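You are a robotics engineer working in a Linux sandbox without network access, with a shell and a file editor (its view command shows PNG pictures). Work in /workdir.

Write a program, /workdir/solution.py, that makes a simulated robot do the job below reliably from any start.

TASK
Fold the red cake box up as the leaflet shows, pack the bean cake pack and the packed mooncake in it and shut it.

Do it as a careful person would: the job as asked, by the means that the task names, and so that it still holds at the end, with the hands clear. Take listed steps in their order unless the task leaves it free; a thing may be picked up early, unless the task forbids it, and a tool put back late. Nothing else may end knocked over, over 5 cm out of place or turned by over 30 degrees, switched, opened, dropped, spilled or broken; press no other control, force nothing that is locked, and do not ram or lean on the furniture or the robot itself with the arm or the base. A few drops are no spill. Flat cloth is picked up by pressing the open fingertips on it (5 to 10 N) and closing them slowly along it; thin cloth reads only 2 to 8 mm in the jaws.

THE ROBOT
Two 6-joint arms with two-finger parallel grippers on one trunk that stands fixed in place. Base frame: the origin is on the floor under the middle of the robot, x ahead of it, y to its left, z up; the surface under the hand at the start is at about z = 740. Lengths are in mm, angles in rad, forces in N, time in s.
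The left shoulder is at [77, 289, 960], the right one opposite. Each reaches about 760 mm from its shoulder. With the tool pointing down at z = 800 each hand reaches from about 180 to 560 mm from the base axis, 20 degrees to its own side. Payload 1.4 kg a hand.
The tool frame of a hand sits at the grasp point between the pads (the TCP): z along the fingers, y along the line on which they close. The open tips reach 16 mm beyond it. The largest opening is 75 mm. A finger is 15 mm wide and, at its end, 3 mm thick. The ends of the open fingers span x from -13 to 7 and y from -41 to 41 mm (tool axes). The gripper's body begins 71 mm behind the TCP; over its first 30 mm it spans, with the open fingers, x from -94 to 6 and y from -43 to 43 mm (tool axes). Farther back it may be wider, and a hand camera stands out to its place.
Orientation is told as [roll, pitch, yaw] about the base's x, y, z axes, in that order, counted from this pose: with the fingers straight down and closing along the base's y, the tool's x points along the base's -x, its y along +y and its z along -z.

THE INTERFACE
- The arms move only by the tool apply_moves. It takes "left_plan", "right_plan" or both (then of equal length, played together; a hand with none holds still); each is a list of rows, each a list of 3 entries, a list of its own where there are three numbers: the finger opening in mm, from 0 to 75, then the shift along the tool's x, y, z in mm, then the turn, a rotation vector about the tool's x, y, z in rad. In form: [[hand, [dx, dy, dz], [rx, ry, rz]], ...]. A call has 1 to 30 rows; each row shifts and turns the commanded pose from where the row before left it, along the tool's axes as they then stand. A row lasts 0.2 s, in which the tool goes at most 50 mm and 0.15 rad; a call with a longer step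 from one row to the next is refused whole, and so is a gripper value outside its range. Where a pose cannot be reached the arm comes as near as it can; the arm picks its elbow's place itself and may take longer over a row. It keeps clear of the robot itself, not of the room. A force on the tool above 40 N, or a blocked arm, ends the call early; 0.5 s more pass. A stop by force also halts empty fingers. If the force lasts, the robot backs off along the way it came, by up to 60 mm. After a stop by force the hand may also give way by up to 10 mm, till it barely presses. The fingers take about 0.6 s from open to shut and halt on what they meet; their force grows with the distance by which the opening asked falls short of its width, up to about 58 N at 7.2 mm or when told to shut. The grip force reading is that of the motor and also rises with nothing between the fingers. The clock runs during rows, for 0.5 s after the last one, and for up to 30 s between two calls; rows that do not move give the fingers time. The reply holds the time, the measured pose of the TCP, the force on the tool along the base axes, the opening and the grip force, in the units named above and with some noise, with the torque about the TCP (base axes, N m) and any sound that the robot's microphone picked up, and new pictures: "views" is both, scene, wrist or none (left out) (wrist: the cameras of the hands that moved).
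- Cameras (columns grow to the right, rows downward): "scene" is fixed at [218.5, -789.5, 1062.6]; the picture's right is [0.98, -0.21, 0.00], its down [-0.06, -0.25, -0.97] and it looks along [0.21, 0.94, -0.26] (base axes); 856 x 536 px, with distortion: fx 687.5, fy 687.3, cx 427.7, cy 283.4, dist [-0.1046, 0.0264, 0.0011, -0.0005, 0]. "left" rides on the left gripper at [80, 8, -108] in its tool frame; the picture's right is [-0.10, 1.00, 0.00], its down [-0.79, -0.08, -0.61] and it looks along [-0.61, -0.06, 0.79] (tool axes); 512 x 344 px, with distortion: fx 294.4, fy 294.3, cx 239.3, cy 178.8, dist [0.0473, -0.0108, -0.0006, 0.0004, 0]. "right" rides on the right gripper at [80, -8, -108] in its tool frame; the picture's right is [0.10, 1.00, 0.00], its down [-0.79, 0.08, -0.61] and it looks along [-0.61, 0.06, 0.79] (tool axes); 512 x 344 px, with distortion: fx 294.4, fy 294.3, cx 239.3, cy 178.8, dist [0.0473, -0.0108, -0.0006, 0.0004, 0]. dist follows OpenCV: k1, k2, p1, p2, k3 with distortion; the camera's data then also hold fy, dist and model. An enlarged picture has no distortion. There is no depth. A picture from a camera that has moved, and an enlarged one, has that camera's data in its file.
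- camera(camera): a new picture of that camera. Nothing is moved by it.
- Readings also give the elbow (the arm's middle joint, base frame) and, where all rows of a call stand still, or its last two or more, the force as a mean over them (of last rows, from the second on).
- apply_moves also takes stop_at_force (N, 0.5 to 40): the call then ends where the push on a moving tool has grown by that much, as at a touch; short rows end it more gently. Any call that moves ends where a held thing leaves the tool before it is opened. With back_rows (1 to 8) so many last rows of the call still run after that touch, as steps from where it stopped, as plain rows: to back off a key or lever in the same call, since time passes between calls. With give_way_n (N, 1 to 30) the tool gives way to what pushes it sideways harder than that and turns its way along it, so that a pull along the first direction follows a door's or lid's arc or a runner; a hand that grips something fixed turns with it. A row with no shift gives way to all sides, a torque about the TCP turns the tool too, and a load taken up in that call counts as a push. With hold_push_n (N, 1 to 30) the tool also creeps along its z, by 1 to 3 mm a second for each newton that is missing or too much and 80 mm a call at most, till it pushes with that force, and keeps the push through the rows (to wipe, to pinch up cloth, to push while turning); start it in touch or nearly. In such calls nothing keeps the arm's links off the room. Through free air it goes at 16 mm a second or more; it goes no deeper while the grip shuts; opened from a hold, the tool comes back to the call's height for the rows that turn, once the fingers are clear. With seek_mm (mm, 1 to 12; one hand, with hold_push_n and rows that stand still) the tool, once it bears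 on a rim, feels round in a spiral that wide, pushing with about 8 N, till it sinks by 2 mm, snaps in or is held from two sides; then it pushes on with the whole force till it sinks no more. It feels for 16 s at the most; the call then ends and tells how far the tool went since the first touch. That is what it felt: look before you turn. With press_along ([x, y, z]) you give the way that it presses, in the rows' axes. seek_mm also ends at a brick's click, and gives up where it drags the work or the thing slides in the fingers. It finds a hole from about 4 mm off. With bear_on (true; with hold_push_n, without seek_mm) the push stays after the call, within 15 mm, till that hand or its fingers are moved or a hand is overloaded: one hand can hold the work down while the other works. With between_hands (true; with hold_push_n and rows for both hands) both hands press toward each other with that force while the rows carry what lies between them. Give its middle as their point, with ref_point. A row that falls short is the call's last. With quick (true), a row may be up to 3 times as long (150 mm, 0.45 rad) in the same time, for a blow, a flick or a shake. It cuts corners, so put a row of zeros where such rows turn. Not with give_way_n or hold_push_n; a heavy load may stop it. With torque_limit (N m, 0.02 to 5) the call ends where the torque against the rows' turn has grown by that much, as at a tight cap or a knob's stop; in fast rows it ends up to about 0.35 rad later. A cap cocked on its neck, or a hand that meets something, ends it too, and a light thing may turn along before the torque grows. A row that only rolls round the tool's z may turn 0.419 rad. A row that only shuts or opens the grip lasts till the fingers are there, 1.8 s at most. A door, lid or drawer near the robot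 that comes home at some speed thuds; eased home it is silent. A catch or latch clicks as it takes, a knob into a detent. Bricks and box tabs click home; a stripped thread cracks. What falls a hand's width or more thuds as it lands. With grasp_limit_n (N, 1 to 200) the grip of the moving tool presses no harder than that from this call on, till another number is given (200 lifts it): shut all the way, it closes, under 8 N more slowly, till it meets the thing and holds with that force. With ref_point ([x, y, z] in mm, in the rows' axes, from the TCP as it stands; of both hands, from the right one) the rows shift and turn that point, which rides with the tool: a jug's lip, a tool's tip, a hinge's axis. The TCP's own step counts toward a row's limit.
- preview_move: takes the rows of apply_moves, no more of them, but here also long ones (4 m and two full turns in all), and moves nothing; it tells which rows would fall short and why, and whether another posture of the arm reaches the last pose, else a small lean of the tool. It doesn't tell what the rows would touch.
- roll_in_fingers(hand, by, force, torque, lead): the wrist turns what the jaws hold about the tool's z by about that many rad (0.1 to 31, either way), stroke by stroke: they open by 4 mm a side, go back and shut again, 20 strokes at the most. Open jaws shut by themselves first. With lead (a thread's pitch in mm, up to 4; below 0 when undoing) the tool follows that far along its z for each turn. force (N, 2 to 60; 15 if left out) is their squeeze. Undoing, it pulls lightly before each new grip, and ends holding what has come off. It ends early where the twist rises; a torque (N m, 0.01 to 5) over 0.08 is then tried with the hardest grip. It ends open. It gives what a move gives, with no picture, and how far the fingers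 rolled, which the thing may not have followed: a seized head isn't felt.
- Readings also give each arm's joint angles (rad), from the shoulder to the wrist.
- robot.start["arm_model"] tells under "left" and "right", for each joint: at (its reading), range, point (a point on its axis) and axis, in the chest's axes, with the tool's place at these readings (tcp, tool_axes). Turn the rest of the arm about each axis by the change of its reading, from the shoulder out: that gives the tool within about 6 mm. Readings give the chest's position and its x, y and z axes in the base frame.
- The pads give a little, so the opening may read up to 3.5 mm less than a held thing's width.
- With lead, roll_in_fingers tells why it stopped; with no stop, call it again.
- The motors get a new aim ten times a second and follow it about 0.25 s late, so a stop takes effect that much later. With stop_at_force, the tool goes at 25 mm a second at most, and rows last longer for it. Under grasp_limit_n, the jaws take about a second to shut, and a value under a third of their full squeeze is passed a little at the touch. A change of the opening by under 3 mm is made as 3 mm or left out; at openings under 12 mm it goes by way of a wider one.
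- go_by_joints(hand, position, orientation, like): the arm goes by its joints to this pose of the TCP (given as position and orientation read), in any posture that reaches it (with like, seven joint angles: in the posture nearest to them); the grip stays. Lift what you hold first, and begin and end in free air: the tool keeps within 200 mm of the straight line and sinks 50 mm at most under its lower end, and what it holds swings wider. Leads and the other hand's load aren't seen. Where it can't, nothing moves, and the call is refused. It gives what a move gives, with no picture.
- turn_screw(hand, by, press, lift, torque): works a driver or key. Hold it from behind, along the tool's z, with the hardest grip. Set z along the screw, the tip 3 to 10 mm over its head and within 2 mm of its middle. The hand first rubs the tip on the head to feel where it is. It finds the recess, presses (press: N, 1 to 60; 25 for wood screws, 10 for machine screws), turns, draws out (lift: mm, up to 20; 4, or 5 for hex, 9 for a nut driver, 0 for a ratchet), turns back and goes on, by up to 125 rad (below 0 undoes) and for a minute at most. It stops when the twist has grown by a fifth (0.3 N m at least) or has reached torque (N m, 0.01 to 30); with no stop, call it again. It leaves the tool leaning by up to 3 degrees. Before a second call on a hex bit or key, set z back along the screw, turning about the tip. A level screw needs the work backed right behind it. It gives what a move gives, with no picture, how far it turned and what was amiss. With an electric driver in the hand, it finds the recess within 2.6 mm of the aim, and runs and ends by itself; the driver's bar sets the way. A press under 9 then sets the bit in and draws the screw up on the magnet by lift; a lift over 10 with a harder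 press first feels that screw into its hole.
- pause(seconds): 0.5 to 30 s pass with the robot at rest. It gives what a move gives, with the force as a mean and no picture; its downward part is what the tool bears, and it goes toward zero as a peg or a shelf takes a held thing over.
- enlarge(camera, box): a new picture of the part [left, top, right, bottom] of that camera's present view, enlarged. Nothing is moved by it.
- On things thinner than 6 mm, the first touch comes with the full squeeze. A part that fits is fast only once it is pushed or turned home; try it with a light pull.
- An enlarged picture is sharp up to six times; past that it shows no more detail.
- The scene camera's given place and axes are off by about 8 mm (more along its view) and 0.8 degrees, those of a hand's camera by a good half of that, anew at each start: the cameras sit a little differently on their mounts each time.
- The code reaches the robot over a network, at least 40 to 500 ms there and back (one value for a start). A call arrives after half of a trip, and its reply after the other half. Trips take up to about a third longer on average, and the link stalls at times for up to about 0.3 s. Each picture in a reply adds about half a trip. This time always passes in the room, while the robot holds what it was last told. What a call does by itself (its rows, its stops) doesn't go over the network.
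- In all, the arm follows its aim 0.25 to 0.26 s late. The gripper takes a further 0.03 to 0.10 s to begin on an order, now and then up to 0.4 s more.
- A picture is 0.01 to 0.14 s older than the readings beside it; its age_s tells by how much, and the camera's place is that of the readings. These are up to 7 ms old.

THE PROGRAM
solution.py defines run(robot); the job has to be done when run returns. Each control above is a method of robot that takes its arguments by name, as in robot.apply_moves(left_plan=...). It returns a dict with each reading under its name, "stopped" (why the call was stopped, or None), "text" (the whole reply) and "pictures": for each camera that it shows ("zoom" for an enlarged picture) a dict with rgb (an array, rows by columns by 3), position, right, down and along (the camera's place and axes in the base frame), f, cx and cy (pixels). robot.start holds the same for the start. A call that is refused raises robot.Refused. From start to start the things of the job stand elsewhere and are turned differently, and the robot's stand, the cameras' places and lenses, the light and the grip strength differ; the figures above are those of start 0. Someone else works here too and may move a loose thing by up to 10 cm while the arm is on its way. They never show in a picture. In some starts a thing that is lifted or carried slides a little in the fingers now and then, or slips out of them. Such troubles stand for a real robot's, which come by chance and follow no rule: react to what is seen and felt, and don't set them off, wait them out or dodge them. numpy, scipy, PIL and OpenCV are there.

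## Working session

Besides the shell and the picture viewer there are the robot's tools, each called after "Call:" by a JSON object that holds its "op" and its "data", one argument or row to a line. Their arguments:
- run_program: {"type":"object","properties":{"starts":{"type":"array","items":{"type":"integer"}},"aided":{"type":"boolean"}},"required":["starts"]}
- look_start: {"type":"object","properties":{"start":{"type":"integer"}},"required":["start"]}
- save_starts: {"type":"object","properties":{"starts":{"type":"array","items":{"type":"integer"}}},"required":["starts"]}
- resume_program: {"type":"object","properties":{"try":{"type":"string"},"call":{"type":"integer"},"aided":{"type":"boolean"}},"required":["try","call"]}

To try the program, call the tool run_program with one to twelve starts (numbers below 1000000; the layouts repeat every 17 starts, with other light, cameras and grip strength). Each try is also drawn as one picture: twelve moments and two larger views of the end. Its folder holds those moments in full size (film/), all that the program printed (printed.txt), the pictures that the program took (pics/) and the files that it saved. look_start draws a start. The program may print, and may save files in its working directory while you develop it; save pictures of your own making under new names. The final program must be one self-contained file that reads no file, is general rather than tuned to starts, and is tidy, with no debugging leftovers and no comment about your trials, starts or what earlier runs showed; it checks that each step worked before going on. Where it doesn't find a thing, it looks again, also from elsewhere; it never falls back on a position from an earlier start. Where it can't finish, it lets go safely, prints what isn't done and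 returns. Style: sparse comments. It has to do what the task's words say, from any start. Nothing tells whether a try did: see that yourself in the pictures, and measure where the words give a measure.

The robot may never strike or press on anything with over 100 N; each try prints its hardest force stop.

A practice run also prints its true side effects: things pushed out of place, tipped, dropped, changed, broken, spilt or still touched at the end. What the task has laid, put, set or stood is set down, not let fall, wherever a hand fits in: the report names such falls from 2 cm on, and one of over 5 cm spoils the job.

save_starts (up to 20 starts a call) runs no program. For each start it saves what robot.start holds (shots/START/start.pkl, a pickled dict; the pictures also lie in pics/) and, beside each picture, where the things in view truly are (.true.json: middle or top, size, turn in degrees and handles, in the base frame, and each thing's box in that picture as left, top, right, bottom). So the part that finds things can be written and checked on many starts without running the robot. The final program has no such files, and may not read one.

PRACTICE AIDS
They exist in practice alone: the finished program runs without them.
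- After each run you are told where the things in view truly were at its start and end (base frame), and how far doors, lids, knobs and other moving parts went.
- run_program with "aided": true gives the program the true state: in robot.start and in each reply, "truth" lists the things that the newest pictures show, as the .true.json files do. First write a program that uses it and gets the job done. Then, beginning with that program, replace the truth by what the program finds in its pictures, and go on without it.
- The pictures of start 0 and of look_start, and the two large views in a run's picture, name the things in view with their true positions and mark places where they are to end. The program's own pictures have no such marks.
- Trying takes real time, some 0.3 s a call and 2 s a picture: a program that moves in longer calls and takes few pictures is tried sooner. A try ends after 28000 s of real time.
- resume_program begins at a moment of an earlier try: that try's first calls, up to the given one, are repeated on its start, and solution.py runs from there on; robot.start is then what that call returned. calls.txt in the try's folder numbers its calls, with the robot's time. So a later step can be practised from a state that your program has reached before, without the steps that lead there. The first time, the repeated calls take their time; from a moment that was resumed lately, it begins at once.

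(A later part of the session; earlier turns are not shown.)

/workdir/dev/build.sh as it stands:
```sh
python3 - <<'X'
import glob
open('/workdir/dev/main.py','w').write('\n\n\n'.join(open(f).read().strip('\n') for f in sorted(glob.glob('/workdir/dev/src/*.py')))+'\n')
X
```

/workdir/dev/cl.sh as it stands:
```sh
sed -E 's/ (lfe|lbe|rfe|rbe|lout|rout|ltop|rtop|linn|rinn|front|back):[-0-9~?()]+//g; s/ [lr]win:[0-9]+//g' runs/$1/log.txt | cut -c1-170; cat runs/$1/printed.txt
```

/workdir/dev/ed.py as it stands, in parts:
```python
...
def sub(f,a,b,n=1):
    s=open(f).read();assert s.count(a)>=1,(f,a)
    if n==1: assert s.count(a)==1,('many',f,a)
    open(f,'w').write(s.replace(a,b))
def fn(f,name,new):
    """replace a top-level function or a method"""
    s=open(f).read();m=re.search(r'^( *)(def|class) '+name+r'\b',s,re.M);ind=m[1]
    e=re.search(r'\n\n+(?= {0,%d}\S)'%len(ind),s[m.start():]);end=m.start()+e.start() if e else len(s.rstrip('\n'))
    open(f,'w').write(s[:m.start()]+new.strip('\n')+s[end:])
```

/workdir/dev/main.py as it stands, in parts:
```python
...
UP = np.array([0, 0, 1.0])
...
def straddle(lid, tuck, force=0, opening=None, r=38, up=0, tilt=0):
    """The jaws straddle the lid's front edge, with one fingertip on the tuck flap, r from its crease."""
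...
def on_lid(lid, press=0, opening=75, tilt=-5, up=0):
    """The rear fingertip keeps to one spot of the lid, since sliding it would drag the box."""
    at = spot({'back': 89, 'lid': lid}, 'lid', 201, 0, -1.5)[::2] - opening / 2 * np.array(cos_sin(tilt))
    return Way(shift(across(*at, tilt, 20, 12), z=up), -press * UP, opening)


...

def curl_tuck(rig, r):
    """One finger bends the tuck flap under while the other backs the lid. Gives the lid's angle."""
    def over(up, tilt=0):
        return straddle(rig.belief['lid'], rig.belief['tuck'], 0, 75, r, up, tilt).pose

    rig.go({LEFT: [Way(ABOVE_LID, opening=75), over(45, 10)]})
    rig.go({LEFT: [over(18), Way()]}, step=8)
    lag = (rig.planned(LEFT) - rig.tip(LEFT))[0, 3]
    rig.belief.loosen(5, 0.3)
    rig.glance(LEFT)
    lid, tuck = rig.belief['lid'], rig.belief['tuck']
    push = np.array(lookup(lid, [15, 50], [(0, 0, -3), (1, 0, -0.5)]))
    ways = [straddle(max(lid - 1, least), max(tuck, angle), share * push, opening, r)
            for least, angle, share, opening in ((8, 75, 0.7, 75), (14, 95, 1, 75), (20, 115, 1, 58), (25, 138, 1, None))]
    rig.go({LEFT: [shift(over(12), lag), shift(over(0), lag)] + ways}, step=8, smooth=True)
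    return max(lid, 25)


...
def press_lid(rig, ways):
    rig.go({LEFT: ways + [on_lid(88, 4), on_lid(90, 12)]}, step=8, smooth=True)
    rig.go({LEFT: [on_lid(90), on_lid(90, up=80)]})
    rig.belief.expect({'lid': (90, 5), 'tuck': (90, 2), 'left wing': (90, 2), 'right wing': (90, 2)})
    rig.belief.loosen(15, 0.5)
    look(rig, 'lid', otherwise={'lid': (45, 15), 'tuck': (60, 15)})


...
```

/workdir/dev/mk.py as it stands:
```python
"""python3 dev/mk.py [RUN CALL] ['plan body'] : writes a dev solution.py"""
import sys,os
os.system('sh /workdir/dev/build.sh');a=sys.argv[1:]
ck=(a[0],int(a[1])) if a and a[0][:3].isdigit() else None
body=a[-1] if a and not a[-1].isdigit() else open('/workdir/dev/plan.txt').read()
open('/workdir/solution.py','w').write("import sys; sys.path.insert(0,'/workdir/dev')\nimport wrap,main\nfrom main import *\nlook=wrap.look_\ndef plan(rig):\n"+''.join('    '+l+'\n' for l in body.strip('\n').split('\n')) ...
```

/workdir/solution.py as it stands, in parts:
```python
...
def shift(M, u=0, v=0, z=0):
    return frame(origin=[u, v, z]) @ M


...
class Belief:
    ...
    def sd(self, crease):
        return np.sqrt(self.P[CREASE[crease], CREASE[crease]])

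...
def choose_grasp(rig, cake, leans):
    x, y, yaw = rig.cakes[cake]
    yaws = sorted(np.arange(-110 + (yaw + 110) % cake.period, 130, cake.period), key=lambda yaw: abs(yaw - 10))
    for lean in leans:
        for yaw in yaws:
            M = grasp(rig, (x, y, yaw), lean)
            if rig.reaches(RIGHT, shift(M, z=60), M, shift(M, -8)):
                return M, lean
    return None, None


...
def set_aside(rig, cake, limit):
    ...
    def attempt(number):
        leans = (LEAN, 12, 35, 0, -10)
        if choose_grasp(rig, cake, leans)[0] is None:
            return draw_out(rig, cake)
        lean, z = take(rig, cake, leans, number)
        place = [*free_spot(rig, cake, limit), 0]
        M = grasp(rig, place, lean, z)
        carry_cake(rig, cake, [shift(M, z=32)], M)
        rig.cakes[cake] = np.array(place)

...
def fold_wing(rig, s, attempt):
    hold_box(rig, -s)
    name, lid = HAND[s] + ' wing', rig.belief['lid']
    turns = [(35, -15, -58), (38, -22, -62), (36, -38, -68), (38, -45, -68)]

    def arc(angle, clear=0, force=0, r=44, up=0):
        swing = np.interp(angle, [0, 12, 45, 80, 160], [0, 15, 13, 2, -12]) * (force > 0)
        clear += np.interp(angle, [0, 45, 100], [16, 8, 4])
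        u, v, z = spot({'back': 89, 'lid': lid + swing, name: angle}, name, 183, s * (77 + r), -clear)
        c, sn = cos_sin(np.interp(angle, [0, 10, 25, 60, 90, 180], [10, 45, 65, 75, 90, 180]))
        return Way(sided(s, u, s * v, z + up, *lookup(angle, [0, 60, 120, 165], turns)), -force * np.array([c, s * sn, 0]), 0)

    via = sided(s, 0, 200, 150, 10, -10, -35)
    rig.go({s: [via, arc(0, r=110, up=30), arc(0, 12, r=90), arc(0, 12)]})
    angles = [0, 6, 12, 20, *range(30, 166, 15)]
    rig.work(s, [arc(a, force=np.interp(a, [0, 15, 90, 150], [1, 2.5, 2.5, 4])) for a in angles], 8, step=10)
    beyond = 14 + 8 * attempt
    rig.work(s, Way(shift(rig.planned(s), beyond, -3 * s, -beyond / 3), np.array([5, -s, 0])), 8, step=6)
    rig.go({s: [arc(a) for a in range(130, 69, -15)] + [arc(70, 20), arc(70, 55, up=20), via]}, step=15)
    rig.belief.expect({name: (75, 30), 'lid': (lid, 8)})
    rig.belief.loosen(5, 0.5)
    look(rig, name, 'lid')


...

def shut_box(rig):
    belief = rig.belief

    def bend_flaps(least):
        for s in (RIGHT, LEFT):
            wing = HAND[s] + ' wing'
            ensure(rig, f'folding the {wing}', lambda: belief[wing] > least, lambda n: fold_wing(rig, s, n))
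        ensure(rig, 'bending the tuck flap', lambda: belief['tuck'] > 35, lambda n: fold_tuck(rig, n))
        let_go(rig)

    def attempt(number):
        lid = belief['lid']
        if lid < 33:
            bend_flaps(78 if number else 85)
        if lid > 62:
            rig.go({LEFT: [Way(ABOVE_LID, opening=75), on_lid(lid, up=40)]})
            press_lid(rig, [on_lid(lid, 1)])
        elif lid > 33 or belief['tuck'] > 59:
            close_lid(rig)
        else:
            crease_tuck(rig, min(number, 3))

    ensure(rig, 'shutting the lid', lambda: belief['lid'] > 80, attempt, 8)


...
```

View /tmp/m.png

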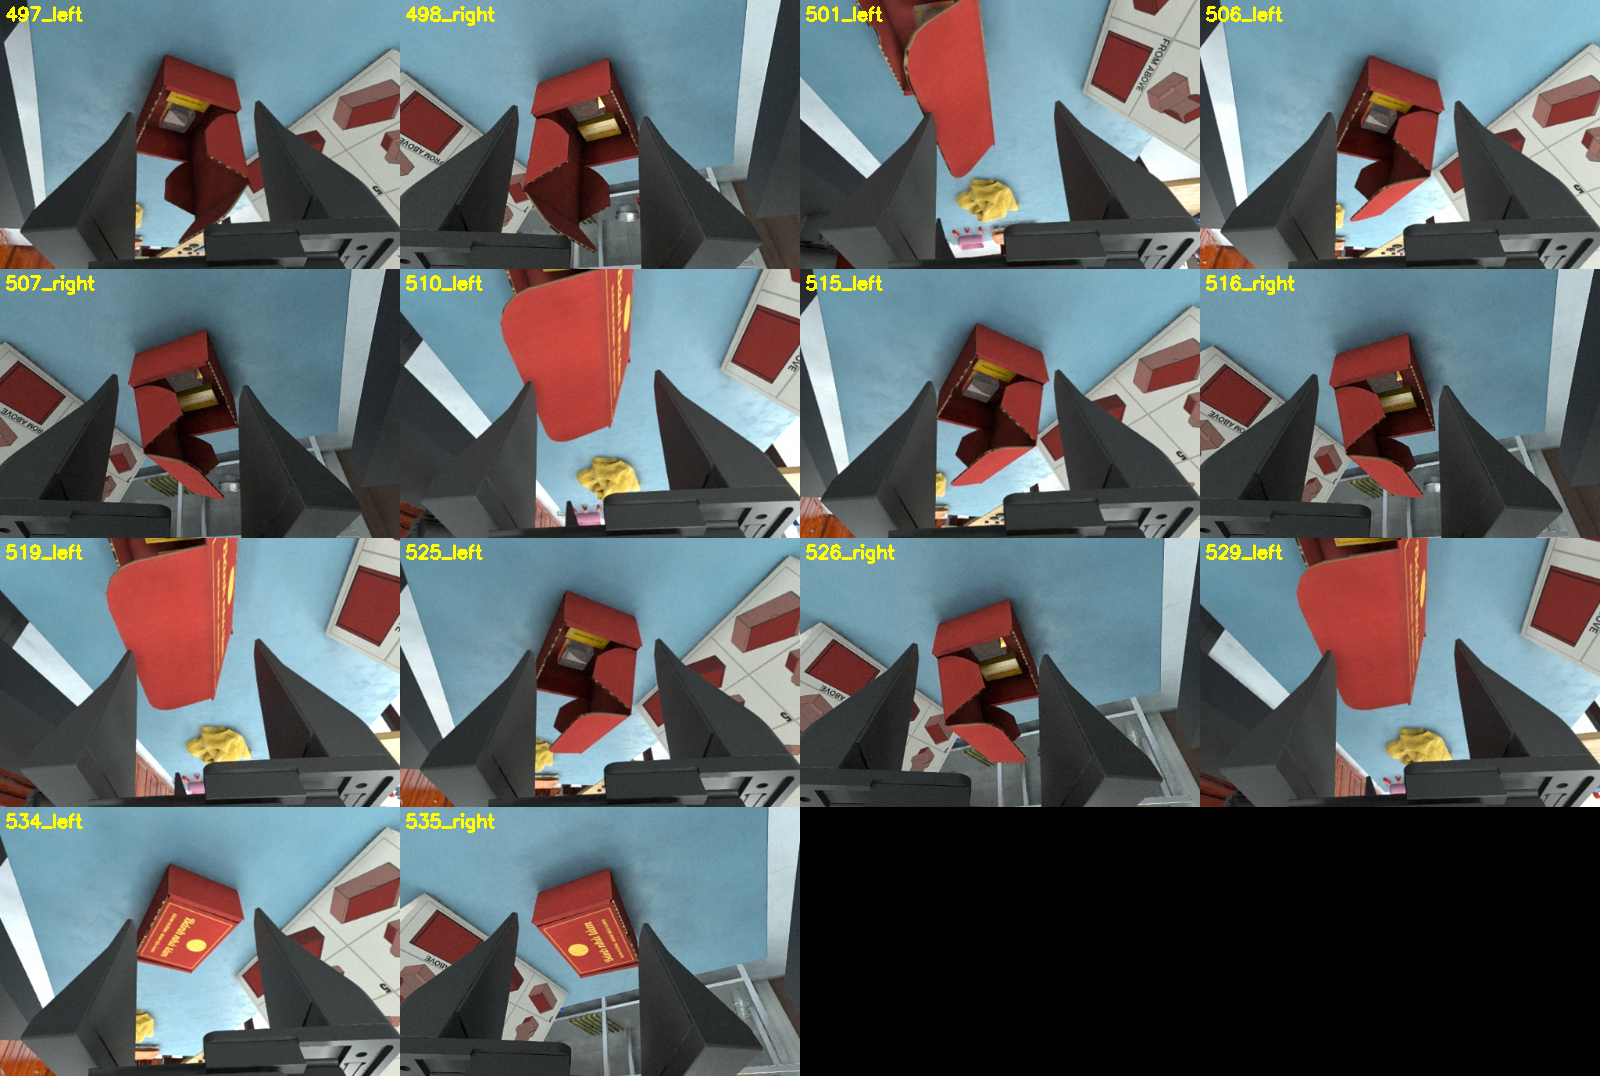

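```bash
cd /workdir && cp -r dev/src dev/src_114 && cat dev/ed.py && python3 - <<'E'
exec(open('dev/ed.py').read())
sub(F,"lambda: belief[wing] > least,","lambda: belief[wing] + 2 * belief.sd(wing) > least,")
sub(F,"beyond = 14 + 8 * attempt","beyond = 14 + 4 * attempt")
sub(I,"shift(M, z=60), M, shift(M, -8))","shift(M, z=60), M, shift(M, -10, 0, -14))")
sub(I,"""        if choose_grasp(rig, cake, leans)[0] is None:
            return draw_out""","""        if choose_grasp(rig, cake, leans)[0] is None or number > 1 and rig.cakes[cake][0] < 270:
            return draw_out""")
E
sh dev/build.sh; python3 dev/mk.py 114_start112 487 "$(sed 's/DU/0/; s/DZ/8/' dev/exp_close.txt | sed 's/^shut_box(rig)/close_lid(rig)/')"; cat solution.py
```

```text
import re,os
os.chdir('/workdir')
A='dev/src/a_geom.py';B='dev/src/b_see.py';C='dev/src/c_move.py';D='dev/src/d_fold.py';I='dev/src/e_items.py';F='dev/src/f_shut.py';R='dev/src/g_run.py';W='dev/wrap.py'
def sub(f,a,b,n=1):
    s=open(f).read();assert s.count(a)>=1,(f,a)
    if n==1: assert s.count(a)==1,('many',f,a)
    open(f,'w').write(s.replace(a,b))
def fn(f,name,new):
    """replace a top-level function or a method"""
    s=open(f).read();m=re.search(r'^( *)(def|class) '+name+r'\b',s,re.M);ind=m[1]
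    e=re.search(r'\n\n+(?= {0,%d}\S)'%len(ind),s[m.start():]);end=m.start()+e.start() if e else len(s.rstrip('\n'))
    open(f,'w').write(s[:m.start()]+new.strip('\n')+s[end:])
import sys; sys.path.insert(0,'/workdir/dev')
import wrap,main
from main import *
look=wrap.look_
def plan(rig):
    OFF=np.array([0,0,8])
    _a=main.across
    main.across=lambda *a: shift(_a(*a),*OFF)
    _p=main.press_lid
    def press(rig,ways):
        wrap.tell(rig,'curled')
        for k,w in enumerate(ways): rig.go({LEFT:w},step=8,smooth=True);wrap.tell(rig,f'w{k}')
        _p(rig,[])
    main.press_lid=press
    close_lid(rig)
def run(robot): wrap.run(robot,plan,('114_start112', 487))
```

Call:
{"op": "resume_program", "data": {
  "try": "114_start112",
  "call": 487,
  "aided": true
}}

```text
start 112: the program ran to its end; ended at 1164 s after 24 calls; force stops 0; side effects: none; picture: runs/115_start112/film.png
truly, at the start (base frame, mm): red cake box middle [391.0, 180.0, 741.0], turned -104.0 degrees; bean cake pack middle [476.0, -198.0, 750.0], turned -91.0 degrees; red cake box inside top [395.0, 179.0, 743.0], turned -104.0 degrees; packed mooncake middle [324.0, -206.0, 751.0], turned 41.0 degrees; red cake box right front ear middle [273.0, 93.0, 742.0], turned to -0.0 degrees (shut 90.0, open 0.0); red cake box front wall middle [298.0, 202.0, 741.0], turned to 0.0 degrees (shut 90.0, open 0.0); red cake box right outer wall middle [362.0, 61.0, 741.0], turned to -0.0 degrees (shut 90.0, open 0.0); yellow t-shirt middle [477.0, -506.0, 766.0], its own corners (two of the hem, then the upper outer ends) [[495.0, -514.0, 741.0], [461.0, -456.0, 741.0], [439.0, -419.0, 745.0], [543.0, -579.0, 741.0]], the middle of its top edge [476.0, -391.0, 741.0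], 24% lying open; red cake box right wall top middle [353.0, 25.0, 741.0], turned to 0.0 degrees (shut 90.0, open 0.0); red cake box right inner wall middle [345.0, -11.0, 741.0], turned to 0.0 degrees (shut 90.0, open 0.0); red cake box right back ear middle [456.0, 49.0, 741.0], turned to 0.0 degrees (shut 90.0, open 0.0); red cake box back wall middle [484.0, 158.0, 741.0], turned to -0.0 degrees (shut 90.0, open 0.0); red cake box left front ear middle [325.0, 311.0, 741.0], turned to -0.0 degrees (shut 90.0, open 0.0); red cake box left outer wall middle [419.0, 299.0, 741.0], turned to 0.0 degrees (shut 90.0, open 0.0); red cake box left wall top middle [428.0, 335.0, 741.0], turned to 0.0 degrees (shut 90.0, open 0.0); red cake box left back ear middle [509.0, 267.0, 741.0], turned to 0.0 degrees (shut 90.0, open 0.0)
truly, at the end (base frame, mm): red cake box middle [422.0, 60.0, 741.0], turned -91.0 degrees; red cake box right wall top middle [420.0, -25.0, 809.0], turned to 92.0 degrees (shut 90.0, open 0.0); red cake box left wall top middle [425.0, 145.0, 809.0], turned to 93.5 degrees (shut 90.0, open 0.0); red cake box right outer wall middle [420.0, -28.0, 776.0], turned to 89.6 degrees (shut 90.0, open 0.0); red cake box left outer wall middle [425.0, 149.0, 776.0], turned to 89.6 degrees (shut 90.0, open 0.0); red cake box left lid wing middle [425.0, 137.0, 782.0], turned to 90.4 degrees (shut 90.0, open 0.0); red cake box right lid wing middle [421.0, -14.0, 782.0], turned to 96.9 degrees (shut 90.0, open 0.0); red cake box right inner wall middle [420.0, -21.0, 776.0], turned to 87.4 degrees (shut 90.0, open 0.0); red cake box left inner wall middle [425.0, 141.0, 776.0], turned to 85.9 degrees (shut 90.0, open 0.0); red cake box lid middle [423.0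, 60.0, 807.0], turned to 91.2 degrees (shut 90.0, open 0.0); red cake box front wall middle [361.0, 62.0, 775.0], turned to 89.3 degrees (shut 90.0, open 0.0); red cake box tuck flap middle [364.0, 62.0, 774.0], turned to 88.5 degrees (shut 90.0, open 0.0); red cake box back wall middle [483.0, 58.0, 776.0], turned to 91.0 degrees (shut 90.0, open 0.0); yellow t-shirt middle [477.0, -506.0, 766.0], its own corners (two of the hem, then the upper outer ends) [[495.0, -514.0, 741.0], [461.0, -456.0, 741.0], [439.0, -419.0, 745.0], [543.0, -579.0, 741.0]], the middle of its top edge [476.0, -391.0, 741.0], 24% lying open
truly, parts that move: red cake box right front ear turns from 90 (shut) to 0 (open) degrees: -0 at the start, -42.6 to 172 on the way, 89.6 at the end; red cake box front wall turns from 90 (shut) to 0 (open) degrees: 0 at the start, 0 to 151.2 on the way, 89.3 at the end; red cake box right outer wall turns from 90 (shut) to 0 (open) degrees: -0 at the start, -0 to 90.5 on the way, 89.6 at the end; red cake box right wall top turns from 90 (shut) to 0 (open) degrees: 0 at the start, 0 to 98.9 on the way, 92 at the end; red cake box right inner wall turns from 90 (shut) to 0 (open) degrees: 0 at the start, -0.1 to 117.6 on the way, 87.4 at the end; red cake box right back ear turns from 90 (shut) to 0 (open) degrees: 0 at the start, -42.2 to 172 on the way, 89.6 at the end; red cake box back wall turns from 90 (shut) to 0 (open) degrees: -0 at the start, -0 to 152.8 on the way, 91 at the end; red cake box left front ear turns from 90 (shut) to 0 (open) degrees: -0 at the start, -42.6 to 172 on the way, 89.6 at the end
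calls 511 t 1163.2 real 58
```

```bash
cd /workdir; sh dev/cl.sh 115_start112; python3 dev/mk.py 114_start112 487 "$(sed 's/DU/8/; s/DZ/6/' dev/exp_close.txt | sed 's/^shut_box(rig)/close_lid(rig)/')"
```

```text
490 close_lid>curl_tuck>glance l  137/192 [399  63   1] d[-12   5   1] lid:15(11) tuck:59(97) 0s
492 curled [413.0, 59.0, 741.0] -91.0 0 tuck:115 lid:24 l[  9.  21. 158.] w[ 16.  20. 150.] F[-1.4  1.2 -6.6] o31.6
494 w0 [413.0, 59.0, 741.0] -91.0 0 tuck:115 lid:33 l[ -4.  23. 148.] w[  5.  21. 140.] F[-1.1  1.6 -6.7] o31.6
496 w1 [414.0, 59.0, 741.0] -91.0 0 tuck:114 lid:49 l[-20.  25. 127.] w[ -5.  20. 129.] F[-2.   2.  -2.8] o31.5
498 w2 [423.0, 60.0, 741.0] -92.0 0 tuck:104 lid:66 l[-29.  26. 100.] w[-15.  20. 109.] F[-2.7  1.9 -2. ] o34.9
500 w3 [423.0, 60.0, 741.0] -92.0 0 tuck:102 lid:73 l[-31.  26.  87.] w[-20.  20.  95.] F[-1.8  1.2 -1.4] o37.9
502 w4 [423.0, 60.0, 741.0] -92.0 0 tuck:101 lid:76 l[-32.  26.  81.] w[-23.  20.  86.] F[ 2.3 -0.7 -7.3] o40.8
504 w5 [423.0, 60.0, 741.0] -92.0 0 tuck:100 lid:76 l[-35.  27.  84.] w[-31.  20.  92.] F[ 0.7 -0.9 -0.3] o48.8
506 w6 [422.0, 60.0, 741.0] -91.0 0 tuck:100 lid:77 l[-46.  26.  90.] w[-44.  19.  97.] F[ 1.8 -0.2 -1.6] o75.0
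511 close_lid>press_lid>look lr  608/797 [408  65  -0] d[-14   5   1] lid:86(91) tuck:88~2~2(97) 6s
calls 511 t 1163.2 real 58
```

Call:
{"op": "resume_program", "data": {
  "try": "114_start112",
  "call": 487,
  "aided": true
}}

```text
start 112: the program ran to its end; ended at 1171 s after 28 calls; force stops 0; side effects: none; picture: runs/116_start112/film.png
truly, at the start (base frame, mm): red cake box middle [391.0, 180.0, 741.0], turned -104.0 degrees; bean cake pack middle [476.0, -198.0, 750.0], turned -91.0 degrees; red cake box inside top [395.0, 179.0, 743.0], turned -104.0 degrees; packed mooncake middle [324.0, -206.0, 751.0], turned 41.0 degrees; red cake box right front ear middle [273.0, 93.0, 742.0], turned to -0.0 degrees (shut 90.0, open 0.0); red cake box front wall middle [298.0, 202.0, 741.0], turned to 0.0 degrees (shut 90.0, open 0.0); red cake box right outer wall middle [362.0, 61.0, 741.0], turned to -0.0 degrees (shut 90.0, open 0.0); yellow t-shirt middle [477.0, -506.0, 766.0], its own corners (two of the hem, then the upper outer ends) [[495.0, -514.0, 741.0], [461.0, -456.0, 741.0], [439.0, -419.0, 745.0], [543.0, -579.0, 741.0]], the middle of its top edge [476.0, -391.0, 741.0], 24% lying open; red cake box right wall top middle [353.0, 25.0, 741.0], turned to 0.0 degrees (shut 90.0, open 0.0); red cake box right inner wall middle [345.0, -11.0, 741.0], turned to 0.0 degrees (shut 90.0, open 0.0); red cake box right back ear middle [456.0, 49.0, 741.0], turned to 0.0 degrees (shut 90.0, open 0.0); red cake box back wall middle [484.0, 158.0, 741.0], turned to -0.0 degrees (shut 90.0, open 0.0); red cake box left front ear middle [325.0, 311.0, 741.0], turned to -0.0 degrees (shut 90.0, open 0.0); red cake box left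 outer wall middle [419.0, 299.0, 741.0], turned to 0.0 degrees (shut 90.0, open 0.0); red cake box left wall top middle [428.0, 335.0, 741.0], turned to 0.0 degrees (shut 90.0, open 0.0); red cake box left back ear middle [509.0, 267.0, 741.0], turned to 0.0 degrees (shut 90.0, open 0.0)
truly, at the end (base frame, mm): red cake box middle [431.0, 60.0, 741.0], turned -92.0 degrees; red cake box left wall top middle [434.0, 146.0, 809.0], turned to 93.5 degrees (shut 90.0, open 0.0); red cake box right wall top middle [428.0, -25.0, 809.0], turned to 91.9 degrees (shut 90.0, open 0.0); red cake box left outer wall middle [434.0, 149.0, 776.0], turned to 89.6 degrees (shut 90.0, open 0.0); red cake box left lid wing middle [435.0, 137.0, 782.0], turned to 90.4 degrees (shut 90.0, open 0.0); red cake box right outer wall middle [428.0, -28.0, 776.0], turned to 89.6 degrees (shut 90.0, open 0.0); red cake box left inner wall middle [434.0, 142.0, 776.0], turned to 85.9 degrees (shut 90.0, open 0.0); red cake box right lid wing middle [429.0, -14.0, 782.0], turned to 96.9 degrees (shut 90.0, open 0.0); red cake box right inner wall middle [428.0, -21.0, 776.0], turned to 87.5 degrees (shut 90.0, open 0.0); red cake box lid middle [431.0, 60.0, 807.0], turned to 91.2 degrees (shut 90.0, open 0.0); red cake box front wall middle [369.0, 63.0, 775.0], turned to 89.3 degrees (shut 90.0, open 0.0); red cake box back wall middle [492.0, 58.0, 776.0], turned to 91.0 degrees (shut 90.0, open 0.0); yellow t-shirt middle [477.0, -506.0, 766.0], its own corners (two of the hem, then the upper outer ends) [[495.0, -514.0, 741.0], [461.0, -456.0, 741.0], [439.0, -419.0, 745.0], [543.0, -579.0, 741.0]], the middle of its top edge [476.0, -391.0, 741.0], 24% lying open
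truly, parts that move: red cake box right front ear turns from 90 (shut) to 0 (open) degrees: -0 at the start, -0 to -0 on the way, -0 at the end; red cake box front wall turns from 90 (shut) to 0 (open) degrees: 0 at the start, 0 to 91.1 on the way, 89.3 at the end; red cake box right outer wall turns from 90 (shut) to 0 (open) degrees: -0 at the start, -0 to 89.6 on the way, 89.6 at the end; red cake box right wall top turns from 90 (shut) to 0 (open) degrees: 0 at the start, 0 to 92 on the way, 91.9 at the end; red cake box right inner wall turns from 90 (shut) to 0 (open) degrees: 0 at the start, 0 to 87.5 on the way, 87.5 at the end; red cake box right back ear turns from 90 (shut) to 0 (open) degrees: 0 at the start, 0 to 0 on the way, 0 at the end; red cake box back wall turns from 90 (shut) to 0 (open) degrees: -0 at the start, -0 to 91.1 on the way, 91 at the end; red cake box left front ear turns from 90 (shut) to 0 (open) degrees: -0 at the start, -0 to -0 on the way, -0 at the end
calls 515 t 1169.8 real 79
```

```bash
cd /workdir && sh dev/cl.sh 116_start112
```

```text
490 close_lid>curl_tuck>glance l  154/203 [401  63   1] d[-10   5   1] lid:15(11) tuck:59(97) 0s
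491    !! close_lid>curl_tuck None stopped in row 13 (left hand): the held thing left the tool; the commanded pose is now the measured one []
492    !! close_lid>curl_tuck None stopped in row 1 (left hand): the held thing left the tool; the commanded pose is now the measured one []
494 curled [415.0, 59.0, 741.0] -91.0 0 tuck:115 lid:26 l[  7.  24. 154.] w[ 24.  20. 148.] F[-0.3  1.2 -6.5] o31.5
496 w0 [415.0, 59.0, 741.0] -91.0 0 tuck:115 lid:36 l[ -6.  24. 143.] w[ 13.  20. 138.] F[ 0.   1.3 -6.9] o31.8
498 w1 [427.0, 60.0, 741.0] -92.0 0 tuck:113 lid:53 l[-12.  26. 120.] w[  3.  20. 127.] F[-1.6  1.5 -2.3] o31.5
500 w2 [434.0, 60.0, 741.0] -93.0 0 tuck:106 lid:69 l[-19.  26.  96.] w[ -7.  20. 107.] F[-1.9  1.4 -1.5] o32.7
502 w3 [434.0, 60.0, 741.0] -93.0 0 tuck:100 lid:77 l[-23.  27.  81.] w[-12.  20.  93.] F[-2.2  0.  -1.5] o39.1
504 w4 [434.0, 60.0, 741.0] -93.0 0 tuck:101 lid:77 l[-20.  26.  83.] w[-15.  20.  84.] F[  4.1   0.  -14.2] o41.9
506 w5 [432.0, 60.0, 741.0] -92.0 0 tuck:99 lid:78 l[-27.  28.  80.] w[-23.  20.  90.] F[ 2.9 -2.  -2. ] o49.4
508 w6 [431.0, 60.0, 741.0] -92.0 0 tuck:98 lid:80 l[-36.  26.  86.] w[-36.  19.  95.] F[ 1.6 -1.  -0.3] o75.0
515 close_lid>press_lid>look lr  639/842 [417  66  -1] d[-14   6   1] lid:86(91) tuck:88~2~2(97) 5s
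calls 515 t 1169.8 real 79
```

```bash
cd /workdir && python3 - <<'E'
exec(open('dev/ed.py').read())
sub(F,"def curl_tuck(rig, r):","def curl_tuck(rig, r, curl=138):")
sub(F,"(25, 138, 1, None))]","(25, curl, 1, None))]")
fn(F,'close_lid','''
def close_lid(rig, curl):
    """The curled tuck flap passes behind the front wall, then the rear finger alone brings the lid down."""
    lid = curl_tuck(rig, 39, curl)
    ways = [straddle(angle, min(tuck, curl), -4 * UP, None, r)
            for angle, tuck, r in ((35, 138, 38), (45, 138, 38), (60, 136, 38), (70, 132, 37), (76, 128, 36)) if angle > lid]
    press_lid(rig, ways + [on_lid(77, 4, 49, 12), on_lid(80, 4)])
''')
sub(F,"            close_lid(rig)\n","            close_lid(rig, 122 if lid > 33 and number % 2 == 0 else 138)\n")
E
sh dev/build.sh; python3 dev/mk.py 114_start112 487 "$(sed 's/DU/8/; s/DZ/6/' dev/exp_close.txt | sed 's/^shut_box(rig)/close_lid(rig,122)/')"
```

```text
(no output)
```

Call:
{"op": "resume_program", "data": {
  "try": "114_start112",
  "call": 487,
  "aided": true
}}

```text
start 112: the program ran to its end; ended at 1169 s after 27 calls; force stops 0; side effects: none; picture: runs/117_start112/film.png
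truly, at the start (base frame, mm): red cake box middle [391.0, 180.0, 741.0], turned -104.0 degrees; bean cake pack middle [476.0, -198.0, 750.0], turned -91.0 degrees; red cake box inside top [395.0, 179.0, 743.0], turned -104.0 degrees; packed mooncake middle [324.0, -206.0, 751.0], turned 41.0 degrees; red cake box right front ear middle [273.0, 93.0, 742.0], turned to -0.0 degrees (shut 90.0, open 0.0); red cake box front wall middle [298.0, 202.0, 741.0], turned to 0.0 degrees (shut 90.0, open 0.0); red cake box right outer wall middle [362.0, 61.0, 741.0], turned to -0.0 degrees (shut 90.0, open 0.0); yellow t-shirt middle [477.0, -506.0, 766.0], its own corners (two of the hem, then the upper outer ends) [[495.0, -514.0, 741.0], [461.0, -456.0, 741.0], [439.0, -419.0, 745.0], [543.0, -579.0, 741.0]], the middle of its top edge [476.0, -391.0, 741.0], 24% lying open; red cake box right wall top middle [353.0, 25.0, 741.0], turned to 0.0 degrees (shut 90.0, open 0.0); red cake box right inner wall middle [345.0, -11.0, 741.0], turned to 0.0 degrees (shut 90.0, open 0.0); red cake box right back ear middle [456.0, 49.0, 741.0], turned to 0.0 degrees (shut 90.0, open 0.0); red cake box back wall middle [484.0, 158.0, 741.0], turned to -0.0 degrees (shut 90.0, open 0.0); red cake box left front ear middle [325.0, 311.0, 741.0], turned to -0.0 degrees (shut 90.0, open 0.0); red cake box left outer wall middle [419.0, 299.0, 741.0], turned to 0.0 degrees (shut 90.0, open 0.0); red cake box left wall top middle [428.0, 335.0, 741.0], turned to 0.0 degrees (shut 90.0, open 0.0); red cake box left back ear middle [509.0, 267.0, 741.0], turned to 0.0 degrees (shut 90.0, open 0.0)
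truly, at the end (base frame, mm): red cake box middle [421.0, 60.0, 741.0], turned -91.0 degrees; red cake box left wall top middle [423.0, 145.0, 809.0], turned to 93.5 degrees (shut 90.0, open 0.0); red cake box right wall top middle [419.0, -26.0, 809.0], turned to 92.0 degrees (shut 90.0, open 0.0); red cake box left outer wall middle [423.0, 148.0, 776.0], turned to 89.6 degrees (shut 90.0, open 0.0); red cake box left lid wing middle [423.0, 136.0, 782.0], turned to 90.4 degrees (shut 90.0, open 0.0); red cake box right outer wall middle [419.0, -29.0, 776.0], turned to 89.6 degrees (shut 90.0, open 0.0); red cake box left inner wall middle [423.0, 141.0, 776.0], turned to 85.9 degrees (shut 90.0, open 0.0); red cake box right lid wing middle [420.0, -14.0, 782.0], turned to 96.9 degrees (shut 90.0, open 0.0); red cake box right inner wall middle [419.0, -22.0, 776.0], turned to 87.4 degrees (shut 90.0, open 0.0); red cake box lid middle [421.0, 60.0, 807.0], turned to 91.1 degrees (shut 90.0, open 0.0); red cake box front wall middle [359.0, 61.0, 775.0], turned to 89.3 degrees (shut 90.0, open 0.0); red cake box tuck flap middle [362.0, 61.0, 774.0], turned to 88.5 degrees (shut 90.0, open 0.0); red cake box back wall middle [482.0, 58.0, 776.0], turned to 91.1 degrees (shut 90.0, open 0.0); yellow t-shirt middle [477.0, -506.0, 766.0], its own corners (two of the hem, then the upper outer ends) [[495.0, -514.0, 741.0], [461.0, -456.0, 741.0], [439.0, -419.0, 745.0], [543.0, -579.0, 741.0]], the middle of its top edge [476.0, -391.0, 741.0], 24% lying open
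truly, parts that move: red cake box right front ear turns from 90 (shut) to 0 (open) degrees: -0 at the start, -0 to -0 on the way, -0 at the end; red cake box front wall turns from 90 (shut) to 0 (open) degrees: 0 at the start, 0 to 89.7 on the way, 89.3 at the end; red cake box right outer wall turns from 90 (shut) to 0 (open) degrees: -0 at the start, -0 to 89.6 on the way, 89.6 at the end; red cake box right wall top turns from 90 (shut) to 0 (open) degrees: 0 at the start, 0 to 92 on the way, 92 at the end; red cake box right inner wall turns from 90 (shut) to 0 (open) degrees: 0 at the start, 0 to 87.4 on the way, 87.4 at the end; red cake box right back ear turns from 90 (shut) to 0 (open) degrees: 0 at the start, 0 to 0 on the way, 0 at the end; red cake box back wall turns from 90 (shut) to 0 (open) degrees: -0 at the start, -0 to 91.1 on the way, 91.1 at the end; red cake box left front ear turns from 90 (shut) to 0 (open) degrees: -0 at the start, -0 to -0 on the way, -0 at the end
calls 514 t 1167.5 real 69
```

```bash
cd /workdir && sh dev/cl.sh 117_start112
```

```text
490 close_lid>curl_tuck>glance l  153/202 [402  61   2] d[-9  3  2] lid:15(11) tuck:59(97) 0s
492 curled [413.0, 59.0, 741.0] -91.0 0 tuck:113 lid:24 l[  7.  21. 155.] w[ 18.  20. 153.] F[-2.6  1.9 -4.2] o38.9
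494 w0 [413.0, 59.0, 741.0] -91.0 0 tuck:115 lid:30 l[ -2.  22. 142.] w[  8.  20. 141.] F[-1.1  1.1 -3.9] o41.2
496 w1 [413.0, 59.0, 741.0] -91.0 0 tuck:115 lid:36 l[ -9.  22. 133.] w[ -0.  20. 126.] F[-1.6  1.9 -7. ] o44.9
498 w2 [414.0, 59.0, 741.0] -91.0 0 tuck:114 lid:58 l[-24.  24. 103.] w[ -9.  20. 105.] F[-1.   1.7 -4.3] o48.1
500 w3 [420.0, 60.0, 741.0] -91.0 0 tuck:110 lid:71 l[-25.  25.  85.] w[-12.  20.  91.] F[-0.2  1.2 -2.1] o48.3
501    !! close_lid None stopped in row 1 (left hand): the held thing left the tool; the commanded pose is now the measured one []
503 w4 [421.0, 60.0, 741.0] -91.0 0 tuck:110 lid:78 l[-27.  25.  76.] w[-13.  20.  82.] F[ 0.6  1.  -3.6] o48.0
505 w5 [421.0, 60.0, 741.0] -91.0 0 tuck:102 lid:74 l[-27.  26.  84.] w[-23.  20.  90.] F[ 2.3 -1.6 -2. ] o48.4
507 w6 [421.0, 60.0, 741.0] -91.0 0 tuck:100 lid:76 l[-33.  24.  88.] w[-36.  19.  95.] F[ 0.7 -0.4 -1.9] o74.7
514 close_lid>press_lid>look lr  611/801 [406  64  -0] d[-15   4   1] lid:86(91) tuck:88~2~2(97) 6s
calls 514 t 1167.5 real 69
```

```bash
cd /workdir && python3 - <<'E'
exec(open('dev/ed.py').read())
sub(F,"            close_lid(rig, 122 if","            # A wing that leans inward stops the tuck flap early, so every other stroke curls it less.\n            close_lid(rig, 122 if")
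E
sh dev/build.sh; python3 dev/mk.py "wrap.G.watch=('close_lid','crease_tuck')
$(cat dev/plan.txt)"
```

```text
(no output)
```

Call:
{"op": "run_program", "data": {
  "starts": [114,115,116,117,118,127,144,119,121,123,124,126],
  "aided": true
}}

```text
start 114: the program ran to its end; ended at 942 s after 414 calls; force stops 0; side effects: none; picture: runs/118_start114/film.png
truly, at the start (base frame, mm): red cake box middle [325.0, 46.0, 741.0], turned -87.0 degrees; bean cake pack middle [509.0, -232.0, 750.0], turned 88.0 degrees; red cake box inside top [329.0, 47.0, 743.0], turned -87.0 degrees; packed mooncake middle [331.0, -347.0, 751.0], turned 177.0 degrees; red cake box left outer wall middle [318.0, 169.0, 741.0], turned to 0.0 degrees (shut 90.0, open 0.0); red cake box back wall middle [421.0, 52.0, 741.0], turned to -0.0 degrees (shut 90.0, open 0.0); red cake box front wall middle [230.0, 41.0, 741.0], turned to 0.0 degrees (shut 90.0, open 0.0); red cake box left back ear middle [413.0, 164.0, 741.0], turned to 0.0 degrees (shut 90.0, open 0.0); red cake box left wall top middle [316.0, 206.0, 741.0], turned to 0.0 degrees (shut 90.0, open 0.0); red cake box left front ear middle [225.0, 153.0, 741.0], turned to -0.0 degrees (shut 90.0, open 0.0); red cake box left inner wall middle [314.0, 243.0, 741.0], turned to 0.0 degrees (shut 90.0, open 0.0); red cake box right outer wall middle [332.0, -76.0, 741.0], turned to 0.0 degrees (shut 90.0, open 0.0); red cake box right inner wall middle [337.0, -150.0, 741.0], turned to 0.0 degrees (shut 90.0, open 0.0); red cake box right back ear middle [426.0, -61.0, 741.0], turned to 0.0 degrees (shut 90.0, open 0.0); red cake box right front ear middle [238.0, -72.0, 741.0], turned to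 -0.0 degrees (shut 90.0, open 0.0); red cake box lid middle [514.0, 57.0, 741.0], turned to -0.0 degrees (shut 90.0, open 0.0)
truly, at the end (base frame, mm): red cake box middle [410.0, 66.0, 741.0], turned -89.0 degrees; red cake box right wall top middle [410.0, -19.0, 809.0], turned to 93.1 degrees (shut 90.0, open 0.0); red cake box left wall top middle [409.0, 152.0, 809.0], turned to 93.6 degrees (shut 90.0, open 0.0); red cake box right outer wall middle [410.0, -22.0, 776.0], turned to 89.6 degrees (shut 90.0, open 0.0); red cake box right lid wing middle [411.0, -11.0, 782.0], turned to 89.2 degrees (shut 90.0, open 0.0); red cake box left outer wall middle [409.0, 155.0, 776.0], turned to 89.6 degrees (shut 90.0, open 0.0); red cake box left lid wing middle [410.0, 144.0, 782.0], turned to 89.1 degrees (shut 90.0, open 0.0); red cake box right inner wall middle [410.0, -15.0, 776.0], turned to 86.3 degrees (shut 90.0, open 0.0); red cake box left inner wall middle [409.0, 148.0, 776.0], turned to 85.8 degrees (shut 90.0, open 0.0); red cake box lid middle [410.0, 66.0, 807.0], turned to 91.1 degrees (shut 90.0, open 0.0); red cake box front wall middle [348.0, 66.0, 775.0], turned to 89.2 degrees (shut 90.0, open 0.0); red cake box tuck flap middle [351.0, 66.0, 774.0], turned to 88.6 degrees (shut 90.0, open 0.0); red cake box back wall middle [470.0, 67.0, 776.0], turned to 91.1 degrees (shut 90.0, open 0.0)
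truly, parts that move: red cake box left outer wall turns from 90 (shut) to 0 (open) degrees: 0 at the start, 0 to 90.4 on the way, 89.6 at the end; red cake box back wall turns from 90 (shut) to 0 (open) degrees: -0 at the start, -0 to 151.4 on the way, 91.1 at the end; red cake box front wall turns from 90 (shut) to 0 (open) degrees: 0 at the start, 0 to 159.5 on the way, 89.2 at the end; red cake box left back ear turns from 90 (shut) to 0 (open) degrees: 0 at the start, -36.8 to 172 on the way, 89.6 at the end; red cake box left wall top turns from 90 (shut) to 0 (open) degrees: 0 at the start, 0 to 98.4 on the way, 93.6 at the end; red cake box left front ear turns from 90 (shut) to 0 (open) degrees: -0 at the start, -71.6 to 172 on the way, 89.5 at the end; red cake box left inner wall turns from 90 (shut) to 0 (open) degrees: 0 at the start, 0 to 110.3 on the way, 85.8 at the end; red cake box right outer wall turns from 90 (shut) to 0 (open) degrees: 0 at the start, 0 to 90.5 on the way, 89.6 at the end
calls 414 t 941.3 real 1781

start 115: the program ran to its end; ended at 1044 s after 444 calls; force stops 0; side effects: none; picture: runs/118_start115/film.png
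truly, at the start (base frame, mm): red cake box middle [431.0, 265.0, 741.0], turned -81.0 degrees; bean cake pack middle [468.0, -48.0, 750.0], turned -32.0 degrees; red cake box inside top [435.0, 266.0, 743.0], turned -81.0 degrees; packed mooncake middle [363.0, -38.0, 751.0], turned -28.0 degrees; red cake box front wall middle [337.0, 250.0, 741.0], turned to 0.0 degrees (shut 90.0, open 0.0); red cake box left front ear middle [320.0, 361.0, 741.0], turned to -0.0 degrees (shut 90.0, open 0.0); red cake box left outer wall middle [411.0, 386.0, 741.0], turned to 0.0 degrees (shut 90.0, open 0.0); red cake box left wall top middle [405.0, 423.0, 741.0], turned to 0.0 degrees (shut 90.0, open 0.0); yellow t-shirt middle [577.0, -406.0, 766.0], its own corners (two of the hem, then the upper outer ends) [[595.0, -414.0, 741.0], [561.0, -356.0, 741.0], [539.0, -319.0, 745.0], [643.0, -479.0, 741.0]], the middle of its top edge [576.0, -291.0, 741.0], 24% lying open; red cake box right front ear middle [356.0, 139.0, 741.0], turned to -0.0 degrees (shut 90.0, open 0.0); red cake box left inner wall middle [399.0, 459.0, 741.0], turned to 0.0 degrees (shut 90.0, open 0.0); red cake box right outer wall middle [451.0, 144.0, 741.0], turned to 0.0 degrees (shut 90.0, open 0.0); red cake box left back ear middle [505.0, 391.0, 741.0], turned to 0.0 degrees (shut 90.0, open 0.0); red cake box back wall middle [525.0, 281.0, 741.0], turned to -0.0 degrees (shut 90.0, open 0.0); red cake box right wall top middle [457.0, 107.0, 741.0], turned to 0.0 degrees (shut 90.0, open 0.0); red cake box right back ear middle [542.0, 169.0, 741.0], turned to 0.0 degrees (shut 90.0, open 0.0)
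truly, at the end (base frame, mm): red cake box right wall top middle [393.0, -33.0, 809.0], turned to 92.7 degrees (shut 90.0, open 0.0); red cake box left wall top middle [396.0, 137.0, 809.0], turned to 92.9 degrees (shut 90.0, open 0.0); red cake box right outer wall middle [393.0, -37.0, 776.0], turned to 89.6 degrees (shut 90.0, open 0.0); red cake box left outer wall middle [396.0, 140.0, 776.0], turned to 89.6 degrees (shut 90.0, open 0.0); red cake box right lid wing middle [394.0, -25.0, 782.0], turned to 89.1 degrees (shut 90.0, open 0.0); red cake box left lid wing middle [396.0, 129.0, 782.0], turned to 89.1 degrees (shut 90.0, open 0.0); red cake box right inner wall middle [393.0, -29.0, 776.0], turned to 86.6 degrees (shut 90.0, open 0.0); red cake box left inner wall middle [396.0, 133.0, 776.0], turned to 86.4 degrees (shut 90.0, open 0.0); red cake box lid middle [395.0, 52.0, 807.0], turned to 91.1 degrees (shut 90.0, open 0.0); red cake box front wall middle [333.0, 53.0, 775.0], turned to 89.2 degrees (shut 90.0, open 0.0); red cake box tuck flap middle [336.0, 53.0, 774.0], turned to 88.6 degrees (shut 90.0, open 0.0); red cake box back wall middle [455.0, 51.0, 776.0], turned to 91.1 degrees (shut 90.0, open 0.0); yellow t-shirt middle [577.0, -406.0, 766.0], its own corners (two of the hem, then the upper outer ends) [[595.0, -414.0, 741.0], [561.0, -356.0, 741.0], [539.0, -319.0, 745.0], [643.0, -479.0, 741.0]], the middle of its top edge [576.0, -291.0, 741.0], 24% lying open
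truly, parts that move: red cake box front wall turns from 90 (shut) to 0 (open) degrees: 0 at the start, 0 to 148.8 on the way, 89.2 at the end; red cake box left front ear turns from 90 (shut) to 0 (open) degrees: -0 at the start, -33.5 to 172 on the way, 89.5 at the end; red cake box left outer wall turns from 90 (shut) to 0 (open) degrees: 0 at the start, 0 to 90.4 on the way, 89.6 at the end; red cake box left wall top turns from 90 (shut) to 0 (open) degrees: 0 at the start, 0 to 98.2 on the way, 92.9 at the end; red cake box right front ear turns from 90 (shut) to 0 (open) degrees: -0 at the start, -33.5 to 172 on the way, 89.5 at the end; red cake box left inner wall turns from 90 (shut) to 0 (open) degrees: 0 at the start, 0 to 120.2 on the way, 86.4 at the end; red cake box right outer wall turns from 90 (shut) to 0 (open) degrees: 0 at the start, 0 to 90.4 on the way, 89.6 at the end; red cake box left back ear turns from 90 (shut) to 0 (open) degrees: 0 at the start, -35.8 to 172 on the way, 89.6 at the end
calls 444 t 1042.3 real 1889

start 116: the program ran to its end; ended at 952 s after 505 calls; force stops 0; side effects: none; picture: runs/118_start116/film.png
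truly, at the start (base frame, mm): red cake box middle [288.0, 208.0, 741.0], turned -67.0 degrees; bean cake pack middle [301.0, -202.0, 750.0], turned 52.0 degrees; red cake box inside top [291.0, 210.0, 743.0], turned -67.0 degrees; packed mooncake middle [252.0, -75.0, 751.0], turned 11.0 degrees; red cake box back wall middle [376.0, 245.0, 741.0], turned to -0.0 degrees (shut 90.0, open 0.0); red cake box left back ear middle [331.0, 348.0, 741.0], turned to 0.0 degrees (shut 90.0, open 0.0); red cake box right front ear middle [244.0, 68.0, 741.0], turned to -0.0 degrees (shut 90.0, open 0.0); red cake box right back ear middle [418.0, 141.0, 741.0], turned to 0.0 degrees (shut 90.0, open 0.0); red cake box left outer wall middle [241.0, 321.0, 741.0], turned to 0.0 degrees (shut 90.0, open 0.0); red cake box right inner wall middle [364.0, 27.0, 741.0], turned to 0.0 degrees (shut 90.0, open 0.0); red cake box right outer wall middle [335.0, 95.0, 741.0], turned to 0.0 degrees (shut 90.0, open 0.0); red cake box front wall middle [200.0, 171.0, 741.0], turned to 0.0 degrees (shut 90.0, open 0.0); red cake box right wall top middle [349.0, 60.0, 741.0], turned to 0.0 degrees (shut 90.0, open 0.0); red cake box lid middle [463.0, 281.0, 741.0], turned to -0.0 degrees (shut 90.0, open 0.0); red cake box left wall top middle [226.0, 355.0, 741.0], turned to 0.0 degrees (shut 90.0, open 0.0); red cake box left front ear middle [157.0, 275.0, 741.0], turned to -0.0 degrees (shut 90.0, open 0.0)
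truly, at the end (base frame, mm): red cake box right wall top middle [400.0, -31.0, 809.0], turned to 93.6 degrees (shut 90.0, open 0.0); red cake box left wall top middle [404.0, 140.0, 809.0], turned to 93.6 degrees (shut 90.0, open 0.0); red cake box right outer wall middle [400.0, -34.0, 776.0], turned to 89.6 degrees (shut 90.0, open 0.0); red cake box right lid wing middle [401.0, -22.0, 782.0], turned to 90.1 degrees (shut 90.0, open 0.0); red cake box left outer wall middle [404.0, 143.0, 776.0], turned to 89.6 degrees (shut 90.0, open 0.0); red cake box left lid wing middle [404.0, 132.0, 782.0], turned to 89.4 degrees (shut 90.0, open 0.0); red cake box right inner wall middle [400.0, -27.0, 776.0], turned to 85.8 degrees (shut 90.0, open 0.0); red cake box left inner wall middle [404.0, 136.0, 776.0], turned to 85.8 degrees (shut 90.0, open 0.0); red cake box lid middle [402.0, 54.0, 807.0], turned to 91.1 degrees (shut 90.0, open 0.0); red cake box front wall middle [340.0, 56.0, 775.0], turned to 89.2 degrees (shut 90.0, open 0.0); red cake box tuck flap middle [343.0, 56.0, 774.0], turned to 88.5 degrees (shut 90.0, open 0.0); red cake box back wall middle [463.0, 53.0, 776.0], turned to 91.1 degrees (shut 90.0, open 0.0); yellow t-shirt middle [427.0, -456.0, 766.0], its own corners (two of the hem, then the upper outer ends) [[445.0, -464.0, 741.0], [411.0, -406.0, 741.0], [389.0, -369.0, 745.0], [493.0, -529.0, 741.0]], the middle of its top edge [426.0, -341.0, 741.0], 24% lying open; box leaflet middle [749.0, 210.0, 873.0], turned -90.0 degrees
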